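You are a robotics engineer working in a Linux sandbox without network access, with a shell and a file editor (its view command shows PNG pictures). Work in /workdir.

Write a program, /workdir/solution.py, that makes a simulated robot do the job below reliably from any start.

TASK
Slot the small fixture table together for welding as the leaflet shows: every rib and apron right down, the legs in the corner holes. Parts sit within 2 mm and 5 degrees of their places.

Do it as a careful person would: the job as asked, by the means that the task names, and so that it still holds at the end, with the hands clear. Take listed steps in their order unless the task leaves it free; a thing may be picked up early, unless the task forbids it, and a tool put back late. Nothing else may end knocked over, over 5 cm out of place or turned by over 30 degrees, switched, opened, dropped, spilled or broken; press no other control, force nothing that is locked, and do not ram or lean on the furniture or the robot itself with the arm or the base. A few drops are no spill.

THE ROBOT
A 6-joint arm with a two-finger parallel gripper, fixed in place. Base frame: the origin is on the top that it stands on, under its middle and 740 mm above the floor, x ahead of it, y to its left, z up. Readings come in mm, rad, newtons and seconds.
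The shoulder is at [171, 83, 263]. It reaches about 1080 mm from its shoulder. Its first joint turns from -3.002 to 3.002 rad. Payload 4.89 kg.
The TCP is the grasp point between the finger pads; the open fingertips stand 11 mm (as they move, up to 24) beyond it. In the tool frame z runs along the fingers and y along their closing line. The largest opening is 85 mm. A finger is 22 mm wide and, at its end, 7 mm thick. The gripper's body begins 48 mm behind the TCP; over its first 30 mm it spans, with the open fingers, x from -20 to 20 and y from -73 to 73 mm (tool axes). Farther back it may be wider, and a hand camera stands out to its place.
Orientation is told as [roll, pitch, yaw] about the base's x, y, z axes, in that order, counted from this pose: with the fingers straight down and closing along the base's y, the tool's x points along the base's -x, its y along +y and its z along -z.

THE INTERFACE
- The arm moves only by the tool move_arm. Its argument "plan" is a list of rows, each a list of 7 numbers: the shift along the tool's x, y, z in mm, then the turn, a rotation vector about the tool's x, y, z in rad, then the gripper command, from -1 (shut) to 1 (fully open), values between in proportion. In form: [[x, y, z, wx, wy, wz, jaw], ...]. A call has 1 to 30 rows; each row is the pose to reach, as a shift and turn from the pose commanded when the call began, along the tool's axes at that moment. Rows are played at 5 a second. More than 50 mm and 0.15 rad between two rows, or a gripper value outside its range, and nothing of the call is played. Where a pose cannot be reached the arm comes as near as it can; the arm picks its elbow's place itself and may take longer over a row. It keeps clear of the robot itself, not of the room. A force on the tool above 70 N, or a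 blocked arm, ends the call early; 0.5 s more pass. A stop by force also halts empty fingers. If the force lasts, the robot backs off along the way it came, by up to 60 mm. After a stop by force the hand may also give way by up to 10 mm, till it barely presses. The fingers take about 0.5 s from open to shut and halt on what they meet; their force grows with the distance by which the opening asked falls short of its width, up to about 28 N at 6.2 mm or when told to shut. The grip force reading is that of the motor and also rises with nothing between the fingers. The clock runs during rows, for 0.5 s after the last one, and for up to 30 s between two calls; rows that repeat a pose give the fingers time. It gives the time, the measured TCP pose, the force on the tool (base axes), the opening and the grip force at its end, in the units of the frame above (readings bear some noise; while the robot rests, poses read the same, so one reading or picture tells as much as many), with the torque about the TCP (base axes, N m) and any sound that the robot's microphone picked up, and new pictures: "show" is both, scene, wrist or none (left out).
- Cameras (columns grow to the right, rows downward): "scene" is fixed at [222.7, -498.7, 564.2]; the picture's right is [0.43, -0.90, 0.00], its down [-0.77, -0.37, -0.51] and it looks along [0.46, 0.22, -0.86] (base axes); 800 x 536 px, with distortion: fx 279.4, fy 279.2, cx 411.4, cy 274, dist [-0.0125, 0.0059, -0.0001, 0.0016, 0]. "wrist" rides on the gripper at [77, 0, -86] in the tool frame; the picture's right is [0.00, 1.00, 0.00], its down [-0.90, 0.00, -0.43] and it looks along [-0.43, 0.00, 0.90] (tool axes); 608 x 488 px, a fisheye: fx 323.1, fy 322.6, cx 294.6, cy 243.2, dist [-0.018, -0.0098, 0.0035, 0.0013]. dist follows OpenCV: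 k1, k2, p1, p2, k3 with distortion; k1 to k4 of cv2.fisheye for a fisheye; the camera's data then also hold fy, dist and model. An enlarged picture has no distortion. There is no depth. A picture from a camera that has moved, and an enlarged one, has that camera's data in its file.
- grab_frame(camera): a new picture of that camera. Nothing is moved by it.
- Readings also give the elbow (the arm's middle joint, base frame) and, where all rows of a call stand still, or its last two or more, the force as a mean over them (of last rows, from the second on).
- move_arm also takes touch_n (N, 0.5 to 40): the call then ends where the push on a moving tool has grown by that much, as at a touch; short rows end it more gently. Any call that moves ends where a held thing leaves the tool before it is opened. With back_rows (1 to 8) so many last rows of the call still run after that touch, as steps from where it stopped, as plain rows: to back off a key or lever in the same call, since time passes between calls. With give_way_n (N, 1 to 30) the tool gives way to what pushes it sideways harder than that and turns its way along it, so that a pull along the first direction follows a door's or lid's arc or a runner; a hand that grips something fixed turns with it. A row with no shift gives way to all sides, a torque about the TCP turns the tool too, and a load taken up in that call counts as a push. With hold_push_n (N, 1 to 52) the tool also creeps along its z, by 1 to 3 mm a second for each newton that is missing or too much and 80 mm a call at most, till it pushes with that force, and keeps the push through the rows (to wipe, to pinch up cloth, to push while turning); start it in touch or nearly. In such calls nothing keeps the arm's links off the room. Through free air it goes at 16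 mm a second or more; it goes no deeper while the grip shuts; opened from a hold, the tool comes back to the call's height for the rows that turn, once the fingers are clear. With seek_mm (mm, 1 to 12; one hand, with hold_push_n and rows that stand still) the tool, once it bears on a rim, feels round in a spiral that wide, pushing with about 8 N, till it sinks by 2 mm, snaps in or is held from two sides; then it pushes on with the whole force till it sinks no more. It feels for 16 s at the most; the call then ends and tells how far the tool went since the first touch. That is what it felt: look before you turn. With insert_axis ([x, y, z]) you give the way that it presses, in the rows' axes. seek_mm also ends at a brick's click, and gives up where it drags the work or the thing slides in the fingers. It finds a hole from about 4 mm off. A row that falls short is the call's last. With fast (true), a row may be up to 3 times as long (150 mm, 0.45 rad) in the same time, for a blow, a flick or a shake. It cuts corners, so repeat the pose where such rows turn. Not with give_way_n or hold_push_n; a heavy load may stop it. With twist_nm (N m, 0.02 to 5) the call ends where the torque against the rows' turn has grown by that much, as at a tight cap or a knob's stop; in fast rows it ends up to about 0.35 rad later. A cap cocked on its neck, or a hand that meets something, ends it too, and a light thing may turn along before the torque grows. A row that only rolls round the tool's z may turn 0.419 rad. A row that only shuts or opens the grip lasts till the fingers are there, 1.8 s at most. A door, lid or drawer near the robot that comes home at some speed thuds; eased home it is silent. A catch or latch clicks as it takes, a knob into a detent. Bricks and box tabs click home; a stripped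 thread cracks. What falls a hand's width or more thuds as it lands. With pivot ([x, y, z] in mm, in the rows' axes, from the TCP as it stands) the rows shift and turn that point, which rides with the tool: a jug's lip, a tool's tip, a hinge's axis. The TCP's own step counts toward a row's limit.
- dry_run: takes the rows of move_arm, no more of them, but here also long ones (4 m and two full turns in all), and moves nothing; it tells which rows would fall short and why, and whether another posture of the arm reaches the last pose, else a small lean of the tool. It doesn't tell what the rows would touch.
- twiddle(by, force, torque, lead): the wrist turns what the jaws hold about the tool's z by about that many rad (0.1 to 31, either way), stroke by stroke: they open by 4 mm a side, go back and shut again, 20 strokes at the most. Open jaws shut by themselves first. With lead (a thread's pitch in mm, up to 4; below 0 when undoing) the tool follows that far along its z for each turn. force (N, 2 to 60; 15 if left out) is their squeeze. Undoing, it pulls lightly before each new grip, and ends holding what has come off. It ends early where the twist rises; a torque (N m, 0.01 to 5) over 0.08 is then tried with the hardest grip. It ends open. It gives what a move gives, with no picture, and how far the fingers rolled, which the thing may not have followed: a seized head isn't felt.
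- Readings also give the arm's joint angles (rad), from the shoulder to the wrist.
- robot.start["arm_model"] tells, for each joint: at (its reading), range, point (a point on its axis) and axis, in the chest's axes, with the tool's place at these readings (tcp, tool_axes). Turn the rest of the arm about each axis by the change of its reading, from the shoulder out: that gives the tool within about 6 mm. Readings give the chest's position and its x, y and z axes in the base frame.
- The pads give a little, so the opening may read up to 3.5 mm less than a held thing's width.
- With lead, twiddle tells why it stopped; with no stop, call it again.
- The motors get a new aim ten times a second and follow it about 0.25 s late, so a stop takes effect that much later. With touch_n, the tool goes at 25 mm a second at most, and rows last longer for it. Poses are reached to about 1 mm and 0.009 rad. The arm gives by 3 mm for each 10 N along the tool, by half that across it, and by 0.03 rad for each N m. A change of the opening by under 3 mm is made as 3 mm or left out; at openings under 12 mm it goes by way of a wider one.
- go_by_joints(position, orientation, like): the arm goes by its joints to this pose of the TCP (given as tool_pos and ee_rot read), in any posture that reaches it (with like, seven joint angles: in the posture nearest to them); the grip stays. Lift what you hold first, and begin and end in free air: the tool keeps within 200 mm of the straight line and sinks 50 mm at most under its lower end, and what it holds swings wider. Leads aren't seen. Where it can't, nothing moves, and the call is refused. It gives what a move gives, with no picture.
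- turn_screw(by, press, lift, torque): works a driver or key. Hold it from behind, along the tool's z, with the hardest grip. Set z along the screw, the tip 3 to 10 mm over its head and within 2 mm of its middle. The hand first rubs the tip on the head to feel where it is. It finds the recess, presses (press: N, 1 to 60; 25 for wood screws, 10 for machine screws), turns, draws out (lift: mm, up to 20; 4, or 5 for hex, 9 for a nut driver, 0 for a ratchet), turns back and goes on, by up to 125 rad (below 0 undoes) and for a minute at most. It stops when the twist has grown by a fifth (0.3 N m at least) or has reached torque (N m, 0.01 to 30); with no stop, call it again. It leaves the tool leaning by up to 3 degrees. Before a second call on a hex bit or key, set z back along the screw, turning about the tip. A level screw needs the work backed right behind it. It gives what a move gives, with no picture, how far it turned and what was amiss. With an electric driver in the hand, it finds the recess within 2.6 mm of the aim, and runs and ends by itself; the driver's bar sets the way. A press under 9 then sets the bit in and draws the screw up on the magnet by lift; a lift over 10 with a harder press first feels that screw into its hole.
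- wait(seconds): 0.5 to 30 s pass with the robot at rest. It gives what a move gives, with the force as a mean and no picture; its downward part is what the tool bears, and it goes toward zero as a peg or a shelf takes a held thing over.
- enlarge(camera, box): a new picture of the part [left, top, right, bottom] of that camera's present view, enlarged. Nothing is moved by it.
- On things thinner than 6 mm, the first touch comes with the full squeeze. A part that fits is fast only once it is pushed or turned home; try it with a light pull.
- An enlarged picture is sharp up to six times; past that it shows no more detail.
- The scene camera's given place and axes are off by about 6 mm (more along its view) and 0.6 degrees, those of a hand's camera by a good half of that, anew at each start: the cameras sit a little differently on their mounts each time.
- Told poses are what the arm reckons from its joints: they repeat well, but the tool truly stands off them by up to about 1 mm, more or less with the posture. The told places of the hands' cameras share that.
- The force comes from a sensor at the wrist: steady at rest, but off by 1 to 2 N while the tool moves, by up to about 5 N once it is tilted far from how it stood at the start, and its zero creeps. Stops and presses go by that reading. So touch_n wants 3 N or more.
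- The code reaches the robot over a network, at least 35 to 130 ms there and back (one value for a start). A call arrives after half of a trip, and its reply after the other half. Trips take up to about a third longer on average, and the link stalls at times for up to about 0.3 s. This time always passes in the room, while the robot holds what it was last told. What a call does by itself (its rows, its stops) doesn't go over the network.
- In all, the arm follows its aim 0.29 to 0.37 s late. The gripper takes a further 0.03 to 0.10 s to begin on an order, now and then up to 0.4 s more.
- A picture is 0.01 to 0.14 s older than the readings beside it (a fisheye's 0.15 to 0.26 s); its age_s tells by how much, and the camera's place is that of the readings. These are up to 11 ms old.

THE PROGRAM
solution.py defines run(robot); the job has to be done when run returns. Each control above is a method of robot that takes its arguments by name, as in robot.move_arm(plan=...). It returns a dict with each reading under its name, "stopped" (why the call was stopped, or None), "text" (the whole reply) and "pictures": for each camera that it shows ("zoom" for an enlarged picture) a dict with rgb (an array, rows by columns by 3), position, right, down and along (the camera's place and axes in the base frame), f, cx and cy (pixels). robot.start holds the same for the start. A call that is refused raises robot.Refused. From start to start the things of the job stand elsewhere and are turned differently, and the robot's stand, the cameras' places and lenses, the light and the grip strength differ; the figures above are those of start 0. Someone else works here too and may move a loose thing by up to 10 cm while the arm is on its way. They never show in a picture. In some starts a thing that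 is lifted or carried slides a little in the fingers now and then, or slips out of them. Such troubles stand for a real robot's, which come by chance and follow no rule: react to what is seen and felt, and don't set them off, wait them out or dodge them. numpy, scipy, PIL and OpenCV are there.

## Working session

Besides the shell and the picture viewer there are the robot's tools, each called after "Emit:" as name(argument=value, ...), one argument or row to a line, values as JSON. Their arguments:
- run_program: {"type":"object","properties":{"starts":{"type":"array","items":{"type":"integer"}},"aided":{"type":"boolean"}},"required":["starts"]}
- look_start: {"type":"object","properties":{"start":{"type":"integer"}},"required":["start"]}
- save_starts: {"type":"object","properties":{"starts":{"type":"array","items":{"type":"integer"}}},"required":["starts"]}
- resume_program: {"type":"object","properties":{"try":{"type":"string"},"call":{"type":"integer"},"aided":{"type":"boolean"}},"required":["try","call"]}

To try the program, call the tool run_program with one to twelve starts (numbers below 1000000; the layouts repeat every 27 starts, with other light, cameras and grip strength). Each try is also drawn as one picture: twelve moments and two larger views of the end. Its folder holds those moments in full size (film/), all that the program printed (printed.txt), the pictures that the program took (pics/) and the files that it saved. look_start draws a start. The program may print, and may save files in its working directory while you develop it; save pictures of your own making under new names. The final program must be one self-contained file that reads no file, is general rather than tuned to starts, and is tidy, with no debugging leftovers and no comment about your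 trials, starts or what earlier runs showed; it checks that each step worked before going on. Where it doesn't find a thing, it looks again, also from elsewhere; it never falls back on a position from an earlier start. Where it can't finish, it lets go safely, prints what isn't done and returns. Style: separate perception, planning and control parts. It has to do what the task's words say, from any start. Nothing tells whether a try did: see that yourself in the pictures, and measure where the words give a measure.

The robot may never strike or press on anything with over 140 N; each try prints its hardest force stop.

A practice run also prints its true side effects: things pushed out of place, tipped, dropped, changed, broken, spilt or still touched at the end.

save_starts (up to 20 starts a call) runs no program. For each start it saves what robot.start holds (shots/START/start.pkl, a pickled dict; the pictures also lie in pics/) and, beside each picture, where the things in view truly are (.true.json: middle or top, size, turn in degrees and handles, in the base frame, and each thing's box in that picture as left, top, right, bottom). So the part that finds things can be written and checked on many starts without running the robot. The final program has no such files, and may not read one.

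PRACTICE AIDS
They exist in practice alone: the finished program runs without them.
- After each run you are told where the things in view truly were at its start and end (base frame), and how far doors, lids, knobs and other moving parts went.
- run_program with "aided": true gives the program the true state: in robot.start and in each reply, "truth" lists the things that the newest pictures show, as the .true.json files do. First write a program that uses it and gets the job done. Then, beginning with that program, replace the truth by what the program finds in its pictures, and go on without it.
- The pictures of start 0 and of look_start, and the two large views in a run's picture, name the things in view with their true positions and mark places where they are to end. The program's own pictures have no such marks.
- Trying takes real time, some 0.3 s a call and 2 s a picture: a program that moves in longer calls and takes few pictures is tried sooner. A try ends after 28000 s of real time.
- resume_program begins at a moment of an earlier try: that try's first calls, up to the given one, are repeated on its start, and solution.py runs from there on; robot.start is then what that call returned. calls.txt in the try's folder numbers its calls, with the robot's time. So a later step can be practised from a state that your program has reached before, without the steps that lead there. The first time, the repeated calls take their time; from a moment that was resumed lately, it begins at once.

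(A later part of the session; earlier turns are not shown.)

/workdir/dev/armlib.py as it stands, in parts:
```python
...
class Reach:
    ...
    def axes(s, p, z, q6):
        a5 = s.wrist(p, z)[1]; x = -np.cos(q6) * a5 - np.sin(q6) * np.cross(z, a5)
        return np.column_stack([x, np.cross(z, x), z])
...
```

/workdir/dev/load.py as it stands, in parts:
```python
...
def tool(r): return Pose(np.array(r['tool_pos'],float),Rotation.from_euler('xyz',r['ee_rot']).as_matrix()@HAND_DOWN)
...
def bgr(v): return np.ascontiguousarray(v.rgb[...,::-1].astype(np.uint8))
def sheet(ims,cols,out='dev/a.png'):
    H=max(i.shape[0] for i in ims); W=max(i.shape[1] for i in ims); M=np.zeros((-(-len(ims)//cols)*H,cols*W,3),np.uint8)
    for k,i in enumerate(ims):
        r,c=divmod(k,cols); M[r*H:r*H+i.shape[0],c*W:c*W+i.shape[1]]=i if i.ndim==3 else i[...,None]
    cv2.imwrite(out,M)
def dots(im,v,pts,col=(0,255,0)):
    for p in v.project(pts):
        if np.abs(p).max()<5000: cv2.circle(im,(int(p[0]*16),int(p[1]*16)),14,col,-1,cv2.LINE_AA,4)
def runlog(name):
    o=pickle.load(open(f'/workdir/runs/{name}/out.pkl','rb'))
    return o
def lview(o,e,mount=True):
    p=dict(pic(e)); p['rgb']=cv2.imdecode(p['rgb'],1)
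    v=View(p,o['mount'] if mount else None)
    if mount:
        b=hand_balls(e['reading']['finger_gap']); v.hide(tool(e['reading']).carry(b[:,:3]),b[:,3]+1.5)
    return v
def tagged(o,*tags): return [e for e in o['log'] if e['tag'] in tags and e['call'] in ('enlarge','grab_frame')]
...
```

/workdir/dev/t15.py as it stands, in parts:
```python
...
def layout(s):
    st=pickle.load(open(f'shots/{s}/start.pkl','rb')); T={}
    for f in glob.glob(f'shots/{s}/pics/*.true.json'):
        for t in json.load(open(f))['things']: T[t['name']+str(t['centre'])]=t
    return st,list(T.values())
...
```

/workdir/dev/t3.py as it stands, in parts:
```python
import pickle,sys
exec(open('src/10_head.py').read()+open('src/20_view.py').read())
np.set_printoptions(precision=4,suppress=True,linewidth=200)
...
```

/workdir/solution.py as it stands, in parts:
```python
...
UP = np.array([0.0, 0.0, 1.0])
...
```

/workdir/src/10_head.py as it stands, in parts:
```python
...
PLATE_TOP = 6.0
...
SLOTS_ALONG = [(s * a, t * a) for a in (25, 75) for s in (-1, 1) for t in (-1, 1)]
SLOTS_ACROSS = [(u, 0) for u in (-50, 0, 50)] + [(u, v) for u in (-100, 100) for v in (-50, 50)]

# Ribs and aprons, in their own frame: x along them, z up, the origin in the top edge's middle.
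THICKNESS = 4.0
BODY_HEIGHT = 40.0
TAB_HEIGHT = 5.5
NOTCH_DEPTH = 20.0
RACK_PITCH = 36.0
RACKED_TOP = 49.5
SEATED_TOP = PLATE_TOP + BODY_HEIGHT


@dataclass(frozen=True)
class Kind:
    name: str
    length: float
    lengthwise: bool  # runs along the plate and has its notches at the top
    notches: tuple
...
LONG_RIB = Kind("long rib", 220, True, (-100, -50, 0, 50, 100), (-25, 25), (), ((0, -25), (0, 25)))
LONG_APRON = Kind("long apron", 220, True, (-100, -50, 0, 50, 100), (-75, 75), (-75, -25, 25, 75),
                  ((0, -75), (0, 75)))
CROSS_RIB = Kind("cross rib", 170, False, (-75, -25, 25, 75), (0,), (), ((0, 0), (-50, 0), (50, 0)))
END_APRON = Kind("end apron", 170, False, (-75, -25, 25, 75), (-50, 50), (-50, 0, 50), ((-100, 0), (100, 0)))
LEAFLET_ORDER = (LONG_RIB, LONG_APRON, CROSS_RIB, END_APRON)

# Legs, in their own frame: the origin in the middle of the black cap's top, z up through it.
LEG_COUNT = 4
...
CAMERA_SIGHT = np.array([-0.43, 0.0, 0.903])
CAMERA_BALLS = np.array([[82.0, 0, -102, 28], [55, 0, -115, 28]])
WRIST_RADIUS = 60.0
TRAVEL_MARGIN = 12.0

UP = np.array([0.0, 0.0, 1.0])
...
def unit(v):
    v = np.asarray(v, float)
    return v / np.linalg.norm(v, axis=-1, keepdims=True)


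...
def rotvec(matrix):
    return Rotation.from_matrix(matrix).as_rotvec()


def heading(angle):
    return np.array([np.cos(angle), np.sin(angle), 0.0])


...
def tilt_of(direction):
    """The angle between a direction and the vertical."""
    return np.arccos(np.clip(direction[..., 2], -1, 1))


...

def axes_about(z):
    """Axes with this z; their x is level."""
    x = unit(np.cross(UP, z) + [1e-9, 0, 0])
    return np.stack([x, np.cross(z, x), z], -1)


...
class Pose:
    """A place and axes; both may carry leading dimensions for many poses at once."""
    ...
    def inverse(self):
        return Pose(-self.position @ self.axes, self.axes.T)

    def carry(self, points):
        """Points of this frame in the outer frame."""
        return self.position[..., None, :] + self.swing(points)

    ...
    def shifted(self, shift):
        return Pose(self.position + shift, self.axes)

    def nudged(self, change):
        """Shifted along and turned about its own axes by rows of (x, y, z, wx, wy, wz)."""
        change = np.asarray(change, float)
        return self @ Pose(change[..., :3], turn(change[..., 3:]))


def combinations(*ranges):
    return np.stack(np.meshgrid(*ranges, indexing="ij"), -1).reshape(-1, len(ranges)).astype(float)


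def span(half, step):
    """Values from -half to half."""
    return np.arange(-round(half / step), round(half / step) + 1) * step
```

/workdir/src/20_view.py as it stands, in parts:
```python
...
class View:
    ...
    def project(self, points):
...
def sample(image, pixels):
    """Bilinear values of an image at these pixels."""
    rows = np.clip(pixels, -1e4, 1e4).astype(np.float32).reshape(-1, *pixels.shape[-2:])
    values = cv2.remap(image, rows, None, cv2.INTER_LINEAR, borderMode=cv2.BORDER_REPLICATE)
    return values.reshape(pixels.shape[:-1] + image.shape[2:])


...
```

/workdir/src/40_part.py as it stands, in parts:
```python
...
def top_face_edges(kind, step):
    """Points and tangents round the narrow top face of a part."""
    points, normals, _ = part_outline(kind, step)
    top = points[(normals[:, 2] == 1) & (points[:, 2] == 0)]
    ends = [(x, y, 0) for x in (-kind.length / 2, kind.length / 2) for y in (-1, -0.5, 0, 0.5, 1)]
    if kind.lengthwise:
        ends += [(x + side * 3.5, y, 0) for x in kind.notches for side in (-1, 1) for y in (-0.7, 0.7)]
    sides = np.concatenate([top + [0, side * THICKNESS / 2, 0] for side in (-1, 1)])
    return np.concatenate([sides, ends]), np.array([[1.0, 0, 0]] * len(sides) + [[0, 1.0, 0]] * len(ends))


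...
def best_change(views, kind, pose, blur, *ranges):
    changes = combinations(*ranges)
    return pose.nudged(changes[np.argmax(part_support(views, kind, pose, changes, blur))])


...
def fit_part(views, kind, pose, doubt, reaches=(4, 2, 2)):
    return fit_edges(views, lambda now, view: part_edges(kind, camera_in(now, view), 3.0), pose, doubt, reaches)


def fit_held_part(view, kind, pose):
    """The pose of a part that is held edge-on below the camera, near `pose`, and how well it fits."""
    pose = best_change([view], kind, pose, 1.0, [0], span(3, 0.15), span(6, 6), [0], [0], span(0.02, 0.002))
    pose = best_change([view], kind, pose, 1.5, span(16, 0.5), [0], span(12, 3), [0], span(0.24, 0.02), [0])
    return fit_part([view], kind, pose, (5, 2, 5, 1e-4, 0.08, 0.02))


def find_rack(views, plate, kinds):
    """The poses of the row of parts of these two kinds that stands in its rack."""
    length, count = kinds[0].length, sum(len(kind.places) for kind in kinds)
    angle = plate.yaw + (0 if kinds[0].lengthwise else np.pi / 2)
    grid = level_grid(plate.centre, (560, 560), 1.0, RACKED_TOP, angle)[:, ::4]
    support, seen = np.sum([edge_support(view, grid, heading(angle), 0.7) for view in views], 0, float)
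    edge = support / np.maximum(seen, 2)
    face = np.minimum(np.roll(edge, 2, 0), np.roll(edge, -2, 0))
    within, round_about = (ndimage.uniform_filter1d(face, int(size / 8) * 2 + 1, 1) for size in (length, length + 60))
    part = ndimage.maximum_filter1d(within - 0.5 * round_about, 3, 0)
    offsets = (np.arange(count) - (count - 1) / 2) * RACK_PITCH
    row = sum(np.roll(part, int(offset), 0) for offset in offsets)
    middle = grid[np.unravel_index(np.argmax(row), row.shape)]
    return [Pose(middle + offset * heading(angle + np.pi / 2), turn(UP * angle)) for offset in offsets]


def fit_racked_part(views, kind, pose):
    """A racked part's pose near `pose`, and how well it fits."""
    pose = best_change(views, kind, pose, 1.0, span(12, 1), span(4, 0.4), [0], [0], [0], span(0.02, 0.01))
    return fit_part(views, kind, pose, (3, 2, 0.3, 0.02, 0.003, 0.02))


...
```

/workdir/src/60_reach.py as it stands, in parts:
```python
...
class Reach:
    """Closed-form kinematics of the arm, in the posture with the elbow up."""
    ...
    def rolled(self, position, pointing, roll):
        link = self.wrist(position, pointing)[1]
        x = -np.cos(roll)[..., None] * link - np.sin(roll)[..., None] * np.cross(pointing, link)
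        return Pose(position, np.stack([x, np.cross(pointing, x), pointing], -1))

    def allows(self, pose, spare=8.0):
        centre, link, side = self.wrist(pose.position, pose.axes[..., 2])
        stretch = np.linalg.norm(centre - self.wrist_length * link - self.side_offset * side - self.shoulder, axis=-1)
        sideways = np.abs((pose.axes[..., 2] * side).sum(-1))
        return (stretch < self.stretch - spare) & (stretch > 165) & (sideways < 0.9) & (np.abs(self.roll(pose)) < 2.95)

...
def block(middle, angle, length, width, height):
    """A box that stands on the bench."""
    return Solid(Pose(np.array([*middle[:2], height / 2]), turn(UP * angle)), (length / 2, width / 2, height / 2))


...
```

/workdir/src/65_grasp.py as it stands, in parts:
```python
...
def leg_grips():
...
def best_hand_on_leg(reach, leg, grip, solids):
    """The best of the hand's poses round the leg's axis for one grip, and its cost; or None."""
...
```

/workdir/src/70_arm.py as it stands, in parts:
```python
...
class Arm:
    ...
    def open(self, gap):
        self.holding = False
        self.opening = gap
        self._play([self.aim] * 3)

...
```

```bash
cd /workdir; cat > dev/t23.py <<'EOF'
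exec(open('dev/t15.py').read().split("if __name__")[0])
st,T=layout(9); R=Reach(st)
a=heading(np.radians(-77)); leg=Pose(np.array([464,-952,12.5])+40.75*a,axes_about(a))
stand=block([440,-810],np.pi/2,190,30,12)
for so in ([],[stand]):
  print([(round(np.degrees(tilt_of(-g.hand.axes[:,2]))),g.contact,round(g.lever),round(r[1],2)) for g in leg_grips() for r in [best_hand_on_leg(R,leg,g,so)] if r])
for k in range(30,66,3):
    print(k,[int(R.allows(R.rolled(np.array([464,-952,12.5])-d*a-15*p,p,np.array(0.)),8)) for p in [np.sin(np.radians(k))*a-np.cos(np.radians(k))*UP] for d in (0,10,20,30)],end=';')
EOF
python dev/t23.py
```

```text
[(135, 11, 19, np.float64(0.89)), (135, 15, 21, np.float64(1.16)), (135, 11, 13, np.float64(0.89)), (135, 15, 15, np.float64(0.89)), (135, 20, 18, np.float64(0.89)), (135, 11, 5, np.float64(0.89)), (135, 15, 7, np.float64(0.89)), (135, 20, 10, np.float64(0.89)), (135, 11, 3, np.float64(0.89)), (135, 15, 1, np.float64(0.89)), (135, 20, 2, np.float64(0.89)), (135, 11, 11, np.float64(0.89)), (135, 15, 9, np.float64(0.89)), (135, 20, 6, np.float64(0.89)), (135, 11, 19, np.float64(0.89)), (135, 15, 17, np.float64(0.89)), (135, 20, 14, np.float64(0.89)), (120, 12, 8, np.float64(0.9)), (120, 12, 16, np.float64(0.63)), (120, 18, 12, np.float64(0.63))]
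[(135, 11, 19, np.float64(1.3)), (135, 15, 21, np.float64(1.93)), (135, 11, 13, np.float64(1.3)), (135, 15, 15, np.float64(1.6)), (135, 11, 5, np.float64(1.3)), (135, 15, 7, np.float64(1.6)), (135, 11, 3, np.float64(1.3)), (135, 15, 1, np.float64(1.6)), (135, 11, 11, np.float64(1.3)), (135, 15, 9, np.float64(1.6)), (135, 11, 19, np.float64(1.3)), (135, 15, 17, np.float64(1.6)), (120, 12, 8, np.float64(0.9)), (120, 12, 16, np.float64(0.64)), (120, 18, 12, np.float64(0.64))]
30 [0, 1, 1, 1];33 [1, 1, 1, 1];36 [1, 1, 1, 1];39 [1, 1, 1, 1];42 [1, 1, 1, 1];45 [1, 1, 1, 1];48 [1, 1, 1, 1];51 [1, 1, 1, 1];54 [1, 1, 1, 1];57 [1, 1, 1, 1];60 [1, 1, 1, 1];63 [1, 1, 1, 1];
```

```bash
cd /workdir; python - <<'EOF'
import re
def sub(f,a,b):
    s=open(f).read(); assert a in s,(f,a); open(f,'w').write(s.replace(a,b))
sub('src/10_head.py','''CAMERA_BALLS = np.array([[82.0, 0, -102, 28], [55, 0, -115, 28]])
WRIST_RADIUS = 60.0
TRAVEL_MARGIN = 12.0
''','''CAMERA_BALLS = np.array([[82.0, 0, -102, 28], [55, 0, -115, 28], [-46, 0, -88, 24]])
WRIST_RADIUS = 60.0
''')
sub('src/10_head.py','@dataclass\nclass Pose','@dataclass(eq=False)\nclass Pose')
sub('src/10_head.py','''SLOTS_ACROSS = [(u, 0) for u in (-50, 0, 50)] + [(u, v) for u in (-100, 100) for v in (-50, 50)]
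''','''SLOTS_ACROSS = [(u, 0) for u in (-50, 0, 50)] + [(u, v) for u in (-100, 100) for v in (-50, 50)]
CLAMP_SIZE = (44.0, 24.0, 20.0)
CLAMP_PLACES = ((-137, 0), (137, 0))
''')
sub('src/10_head.py','''RACKED_TOP = 49.5
SEATED_TOP = PLATE_TOP + BODY_HEIGHT
''','''RACKED_TOP = 49.5
RACK_BASE = 3.0
COMB_SIZE = (10.0, 22.0)
COMB_INSET = 50.0  # from a racked part's end
''')
sub('src/10_head.py','''LEAFLET_ORDER = (LONG_RIB, LONG_APRON, CROSS_RIB, END_APRON)
''','''LEAFLET_ORDER = (LONG_RIB, LONG_APRON, CROSS_RIB, END_APRON)
RACKS = ((LONG_RIB, LONG_APRON), (CROSS_RIB, END_APRON))
''')
sub('src/10_head.py','''def axes_about(z):''','''def axes_of(x, z):
    return np.stack([x, np.cross(z, x), z], -1)


def axes_about(z):''')
sub('src/10_head.py','''    x = unit(np.cross(UP, z) + [1e-9, 0, 0])
    return np.stack([x, np.cross(z, x), z], -1)
''','''    return axes_of(unit(np.cross(UP, z) + [1e-9, 0, 0]), z)
''')
sub('src/10_head.py','''    def nudged(self, change):''','''    def backed(self, distance):
        """Drawn back along its own z."""
        return self.shifted(-np.asarray(distance, float)[..., None] * self.axes[..., 2])

    def nudged(self, change):''')
sub('src/45_stray.py','np.stack([x, np.cross(z, x), z], -1)','axes_of(x, z)')
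sub('src/40_part.py','''@dataclass
class Part:
    kind: Kind
    pose: Pose
''','''@dataclass(eq=False)
class Part:
    kind: Kind
    pose: Pose
    racked: bool = False
''')
s=open('src/40_part.py').read()
a=s.index('def fit_held_part'); b=s.index('def find_rack')
s=s[:a]+'''def fit_held_part(view, kind, pose):
    """The pose of a part that is held edge-on below the camera and may have slid, and how well it fits."""
    pose = best_change([view], kind, pose, 1.0, [0], span(1.2, 0.1), np.arange(-24, 3, 1.5), [0], [0], span(0.008, 0.002))
    pose = best_change([view], kind, pose, 1.2, span(6, 0.3), [0], span(4 * kind.lengthwise, 1), [0], [0], [0])
    return fit_part([view], kind, pose, (2, 1, 2, 1e-4, 0.004, 0.005))


def fit_seated_part(view, kind, seat):
    """The pose of a part in or over its seat in a picture from the side, and how well it fits."""
    pose = best_change([view], kind, seat, 1.2, [0], [0], np.arange(-1, 30, 0.6), [0], span(0.16, 0.006), [0])
    return fit_part([view], kind, pose, (1, 0.1, 3, 0.002, 0.03, 0.001))


'''+s[b:]
s=s.replace("(3, 2, 0.3, 0.02, 0.003, 0.02))","(3, 2, 0.3, 0.004, 0.003, 0.02))")
open('src/40_part.py','w').write(s)
EOF
cat > dev/t24.py <<'EOF'
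exec(open('dev/load.py').read())
K={k.name:k for k in LEAFLET_ORDER}
for s in (29,30,32,34,43,46):
    o=runlog(f'010_start{s}'); out=[]
    for e in tagged(o,'hover'):
        v=lview(o,e); exp=Pose(*e['exp'][:2]); k=K[e['exp'][2]]; h=tool(e['reading']); held=h.inverse()@exp
        x=unit(held.axes[:,0]*[1,0,1]); held=Pose(held.position*[1,0,1],axes_of(x,unit(np.cross(x,[0,np.sign(held.axes[1,1]),0])))); exp=h@held
        tr=min([t for t in e['truth'] if t['name']==k.name],key=lambda t:np.linalg.norm(t['centre']-exp.position))
        p,sh=fit_held_part(v,k,exp); d=exp.inverse()@p
        out.append('%.0f:%.1f,%.1f,%.1f y%.0f %.2f|'%(tr['centre'][2]+22.7-exp.position[2],*d.position,1000*rotvec(d.axes)[2],sh))
    print(s,*out)
EOF
python dev/t24.py; python - <<'EOF'
import pickle
st=pickle.load(open('/workdir/shots/0/start.pkl','rb')); print(st['arm_model']['range'], st['arm_model']['at'])
EOF
```

```text
29 0:-0.8,0.9,-0.6 y1 0.67| 1:0.3,0.8,-0.2 y-0 0.77| 1:-0.1,0.4,0.3 y1 0.73| 0:-0.4,0.6,-0.5 y1 0.78| 1:-1.4,0.5,-3.9 y-0 1.00| 1:-1.3,0.9,-4.0 y-1 1.00| 1:-1.2,0.4,-3.6 y-1 0.98| -5:-0.7,0.7,-9.3 y-2 0.96| 1:-1.4,0.9,-3.3 y-1 1.00|
30 1:-0.6,-1.2,-1.1 y-2 0.63| 0:-1.1,-1.8,-1.1 y-3 0.58| 1:-1.0,-1.4,-1.2 y-3 0.63| 1:-0.1,-1.5,-0.2 y-2 0.69| 2:-2.6,-0.1,-5.9 y-2 1.00| 2:-1.7,0.1,-4.8 y-1 1.00| 0:-2.1,0.4,-5.7 y0 1.00| 2:0.9,0.1,3.7 y-2 0.91| 1:-1.7,0.5,-5.5 y-1 0.96|
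32 1:-0.1,0.8,0.4 y3 0.70| 0:-0.5,0.3,-0.7 y-1 0.70| 0:-1.1,0.6,-1.2 y2 0.76| 1:-1.6,-1.1,-3.2 y-1 1.00| -6:-1.3,-1.1,-11.5 y1 0.98| 0:-1.0,-1.1,-4.4 y0 0.98| 1:-0.8,-0.8,-2.6 y-4 0.94| 1:-1.2,-1.1,-4.0 y-2 0.98|
34 1:-0.5,1.4,-1.4 y3 0.62| 1:-0.4,1.4,-0.4 y-2 0.62| 1:-0.8,1.6,-1.4 y2 0.68| -13:-0.5,1.2,-15.8 y3 0.81| 0:-2.0,0.1,-6.7 y2 1.00| 1:-2.1,-0.3,-6.8 y-0 1.00| 1:-2.4,-0.2,-6.3 y1 1.00| 1:-2.0,-0.4,-5.0 y1 1.00| 1:-2.0,-0.5,-6.0 y1 1.00|
43 1:-0.8,-0.3,-0.9 y-0 0.56| 1:-0.6,-0.5,-1.5 y-4 0.73| 1:-0.1,-0.9,-11.7 y-1 0.87| 2:-2.3,-1.3,-7.1 y1 0.98| 1:-2.1,-1.3,-7.1 y0 1.00| 1:-2.0,-1.3,-5.8 y1 1.00| 2:-2.2,-1.3,-5.5 y-0 0.96| 2:-1.3,-1.1,-2.9 y-1 0.86|
46 1:-0.4,0.5,0.7 y5 0.72| 1:-0.2,0.5,0.9 y3 0.73| 1:-0.6,0.4,0.9 y-1 0.70| 0:0.3,0.8,1.4 y-2 0.67| 0:-1.0,-0.5,-3.4 y0 0.98| 0:-0.9,-0.6,-2.8 y1 1.00| 1:-1.2,-1.0,-3.5 y0 1.00| 1:-1.4,-0.0,-5.1 y3 1.00| 1:-0.9,-0.2,-4.0 y2 1.00|
[[-2.96706, 2.96706], [-1.65806, 1.95477], [0.0, 0.0], [0.03491, 2.86234], [-1.15192, 4.76475], [-2.96706, 2.96706], [-3.05433, 3.05433]] [-0.92991, 0.1871, 0.0, 1.72456, 1.91096, 1.57149, -0.92921]
```

```bash
cd /workdir; cat > dev/t25.py <<'EOF'
exec(open('dev/load.py').read())
K={k.name:k for k in LEAFLET_ORDER}; ims=[]
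for s,i in ((43,2),(43,1),(34,0),(34,4)):
    o=runlog(f'010_start{s}'); e=tagged(o,'hover')[i]
    v=lview(o,e); exp=Pose(*e['exp'][:2]); k=K[e['exp'][2]]
    p,sh=fit_held_part(v,k,exp); im=bgr(v); raw=im.copy(); dots(im,v,p.carry(top_face_edges(k,4.0)[0]))
    w=im.shape[1]//2-30; ims+= [cv2.resize(x[:500,w-60:w+90],None,fx=1.5,fy=1.5) for x in (raw,im)]
    print([(t['centre'],t['tilt']) for t in e['truth'] if t['name']==k.name],exp.position,v.size)
sheet(ims,8)
EOF
python dev/t25.py
```

```text
[([405.0, -400.0, 23.0], 0), ([254.0, -399.0, 35.0], 0)] [ 254.5617 -400.6107   56.4932] (608, 608)
[([404.0, -400.0, 34.0], 1), ([282.0, -710.0, 27.0], 0)] [ 404.4233 -401.1936   56.1787] (608, 608)
[([355.0, -451.0, 34.0], 1), ([246.0, -760.0, 27.0], 0)] [ 356.1969 -450.5015   55.9461] (608, 608)
[([330.0, -232.0, 27.0], 0), ([330.0, -160.0, 27.0], 0), ([329.0, -447.0, 66.0], 1)] [ 330.6285 -448.1799   88.6134] (608, 608)
```

View /workdir/dev/a.png

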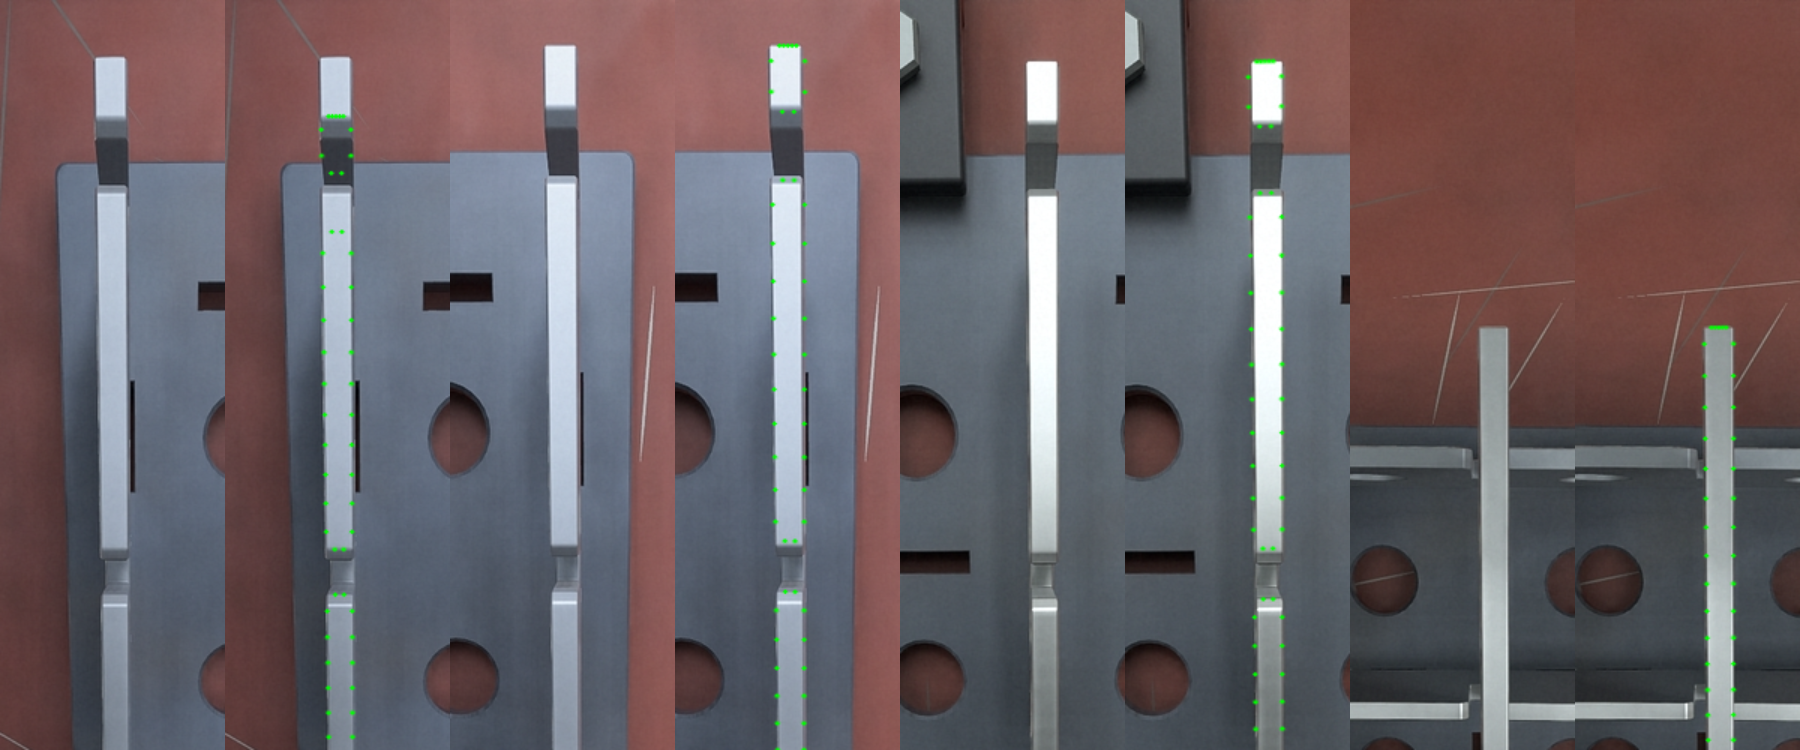

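```bash
cd /workdir; cat > dev/t26.py <<'EOF'
exec(open('dev/load.py').read())
K={k.name:k for k in LEAFLET_ORDER}; W={True:[],False:[]}
for s in (29,30,34,36,37,43,44,46,47):
    o=runlog(f'010_start{s}')
    for n,e in enumerate(tagged(o,'hover')):
        v=lview(o,e); exp=Pose(*e['exp'][:2]); k=K[e['exp'][2]]
        p=best_change([v],k,exp,1.0,[0],span(3,0.05),[0],[0],[0],span(0.01,0.001))
        g=np.sqrt((v.rgb**2).sum(-1))
        ys=np.arange(-4,4,0.02); xs=np.arange(58,80,1.0)
        pr=sample(v.rgb,v.project(p.carry(combinations(xs,ys,[0]))).reshape(len(xs),-1,2)).mean(0); d=np.linalg.norm(ndimage.gaussian_filter1d(pr,4,axis=0,order=1),axis=1)
        W[k.lengthwise].append(ys[200+d[200:].argmax()]-ys[d[:200].argmax()])
        if n in (0,):
            xs=np.arange(40,116,0.05); pr=sample(v.rgb,v.project(p.carry(combinations(xs,[-.5,0,.5],[0]))).reshape(len(xs),-1,2)).mean(1)
            d=np.linalg.norm(ndimage.gaussian_filter1d(pr,3,axis=0,order=1),axis=1)*7.5
            pk=np.nonzero((d==ndimage.maximum_filter1d(d,9))&(d>22))[0]
            print(s,' '.join('%.1f(%d)'%(xs[i],d[i]) for i in pk))
for k in W: print(k,np.percentile(W[k],[10,25,50,75,90]))
EOF
python dev/t26.py
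```

```text
29 
30 
34 
36 
37 
43 
44 
46 
47 
True [3.904 4.01  4.2   5.9   6.536]
False [4.268 5.76  6.06  6.36  6.44 ]
```

```bash
cd /workdir; sed -i 's/combinations(xs,/combinations(-xs,/g' dev/t26.py; python dev/t26.py
```

```text
29 45.8(41) 46.8(65) 47.9(48) 52.6(44) 54.2(79) 96.9(115) 97.7(53) 102.6(25) 104.4(129) 110.6(142)
30 45.3(87) 45.9(84) 47.2(86) 49.3(33) 51.9(42) 52.2(26) 53.5(75) 96.2(135) 97.0(88) 103.9(140) 110.0(194)
34 45.4(101) 45.9(108) 47.1(97) 51.8(38) 52.1(59) 53.5(84) 96.1(167) 96.9(104) 101.7(26) 103.7(148) 109.8(225)
36 45.5(90) 46.1(93) 47.3(81) 49.3(55) 51.9(33) 52.3(23) 53.6(68) 96.0(149) 96.8(85) 101.7(33) 103.6(133) 109.7(206)
37 45.8(111) 46.4(128) 47.6(87) 49.7(41) 52.3(35) 52.6(29) 54.0(80) 96.9(176) 97.7(81) 102.6(25) 104.6(129) 110.7(223)
43 45.5(58) 46.2(57) 47.3(114) 48.9(72) 52.0(45) 52.4(49) 53.7(115) 96.5(126) 97.3(126) 102.0(49) 104.1(149) 110.3(171)
44 46.1(95) 46.6(117) 47.8(83) 49.5(72) 52.5(68) 54.2(97) 96.7(153) 97.5(95) 102.3(31) 104.3(140) 110.4(230)
46 45.6(116) 46.3(89) 47.6(73) 50.9(35) 52.4(22) 53.8(46) 96.3(162) 97.1(50) 104.0(155)
47 45.5(78) 46.1(93) 47.3(98) 49.3(58) 49.6(28) 52.0(25) 53.7(87) 96.4(157) 97.2(88) 102.0(39) 104.0(139) 110.1(213)
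True [3.48  3.54  3.62  3.68  3.792]
False [3.588 3.62  3.66  3.72  3.8  ]
```

```bash
cd /workdir; python - <<'EOF'
def sub(f,a,b):
    s=open(f).read(); assert a in s,(f,a); open(f,'w').write(s.replace(a,b))
sub('src/10_head.py','''NOTCH_DEPTH = 20.0
''','''NOTCH_DEPTH = 20.0
NOTCH_MOUTH = 7.55
TOP_FACE = 3.65  # what the rounded edges leave of the thickness
''')
sub('src/40_part.py','''        ends += [(x + side * 3.5, y, 0) for x in kind.notches for side in (-1, 1) for y in (-0.7, 0.7)]
    sides = np.concatenate([top + [0, side * THICKNESS / 2, 0] for side in (-1, 1)])''','''        ends += [(x + side * NOTCH_MOUTH / 2, y, 0) for x in kind.notches for side in (-1, 1) for y in (-0.8, 0, 0.8)]
    sides = np.concatenate([top + [0, side * TOP_FACE / 2, 0] for side in (-1, 1)])''')
sub('src/40_part.py','span(4 * kind.lengthwise, 1)','span(6 * kind.lengthwise, 0.5)')
EOF
python dev/t24.py
```

```text
29 0:-0.6,0.9,0.4 y-1 0.99| 1:0.1,0.7,0.5 y-3 0.99| 1:-0.2,0.3,0.7 y-3 0.96| 0:-0.2,0.5,0.6 y-2 0.96| 1:0.7,0.6,3.4 y-0 1.00| 1:0.8,0.9,3.2 y-1 1.00| 1:0.8,0.4,3.9 y-1 0.98| -5:1.4,0.7,-1.6 y-2 0.98| 1:0.7,1.0,4.1 y-1 0.98|
30 1:0.2,-1.1,0.7 y0 0.87| 0:-0.3,-1.7,0.9 y-4 0.97| 1:-0.1,-1.3,0.7 y-5 0.96| 1:0.2,-1.6,1.0 y-5 0.93| 2:-0.4,0.1,1.6 y-2 1.00| 2:0.4,0.3,2.5 y-1 1.00| 0:0.0,0.5,1.8 y-0 1.00| 2:0.2,-0.2,1.4 y-2 0.88| 1:0.4,0.7,1.8 y-1 0.98|
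32 1:0.1,0.6,1.5 y-0 0.93| 0:-0.3,0.3,0.6 y-2 1.00| 0:-0.2,0.5,0.8 y-1 0.90| 1:0.5,-1.1,3.7 y-1 1.00| -6:0.8,-1.1,-4.1 y1 1.00| 0:1.1,-1.1,2.9 y0 1.00| 1:0.7,-0.8,3.2 y-3 0.93| 1:1.0,-1.1,3.2 y-2 1.00|
34 1:0.2,1.5,0.3 y2 0.97| 1:-0.2,1.2,0.5 y-1 0.84| 1:-0.0,1.5,0.5 y0 0.96| -13:0.4,1.1,-13.4 y0 0.96| 0:-0.1,-0.0,0.7 y2 1.00| 1:0.1,-0.4,0.8 y0 1.00| 1:-0.1,-0.3,1.2 y1 1.00| 1:-0.0,-0.5,1.9 y1 0.98| 1:0.1,-0.6,1.1 y1 1.00|
43 1:-0.0,-0.5,0.9 y-1 0.97| 1:0.3,-0.4,0.2 y-1 0.96| 1:-0.2,-0.7,0.9 y-1 0.96| 2:-0.2,-1.2,0.1 y0 0.98| 1:-0.0,-1.2,0.1 y0 0.98| 1:-0.3,-1.2,0.2 y-1 0.92| 2:-0.3,-1.2,1.2 y-1 0.94| 2:0.1,-1.1,1.7 y0 0.94|
46 1:-0.1,0.2,0.4 y-1 0.82| 1:0.1,0.4,0.9 y-0 0.83| 1:0.0,0.5,1.8 y2 0.90| 0:0.9,0.9,2.2 y2 0.90| 0:1.5,-0.6,3.9 y0 0.98| 0:1.5,-0.7,4.3 y1 0.98| 1:1.2,-1.2,3.8 y0 1.00| 1:0.9,-0.2,2.1 y3 1.00| 1:1.6,-0.4,3.3 y2 0.98|
```

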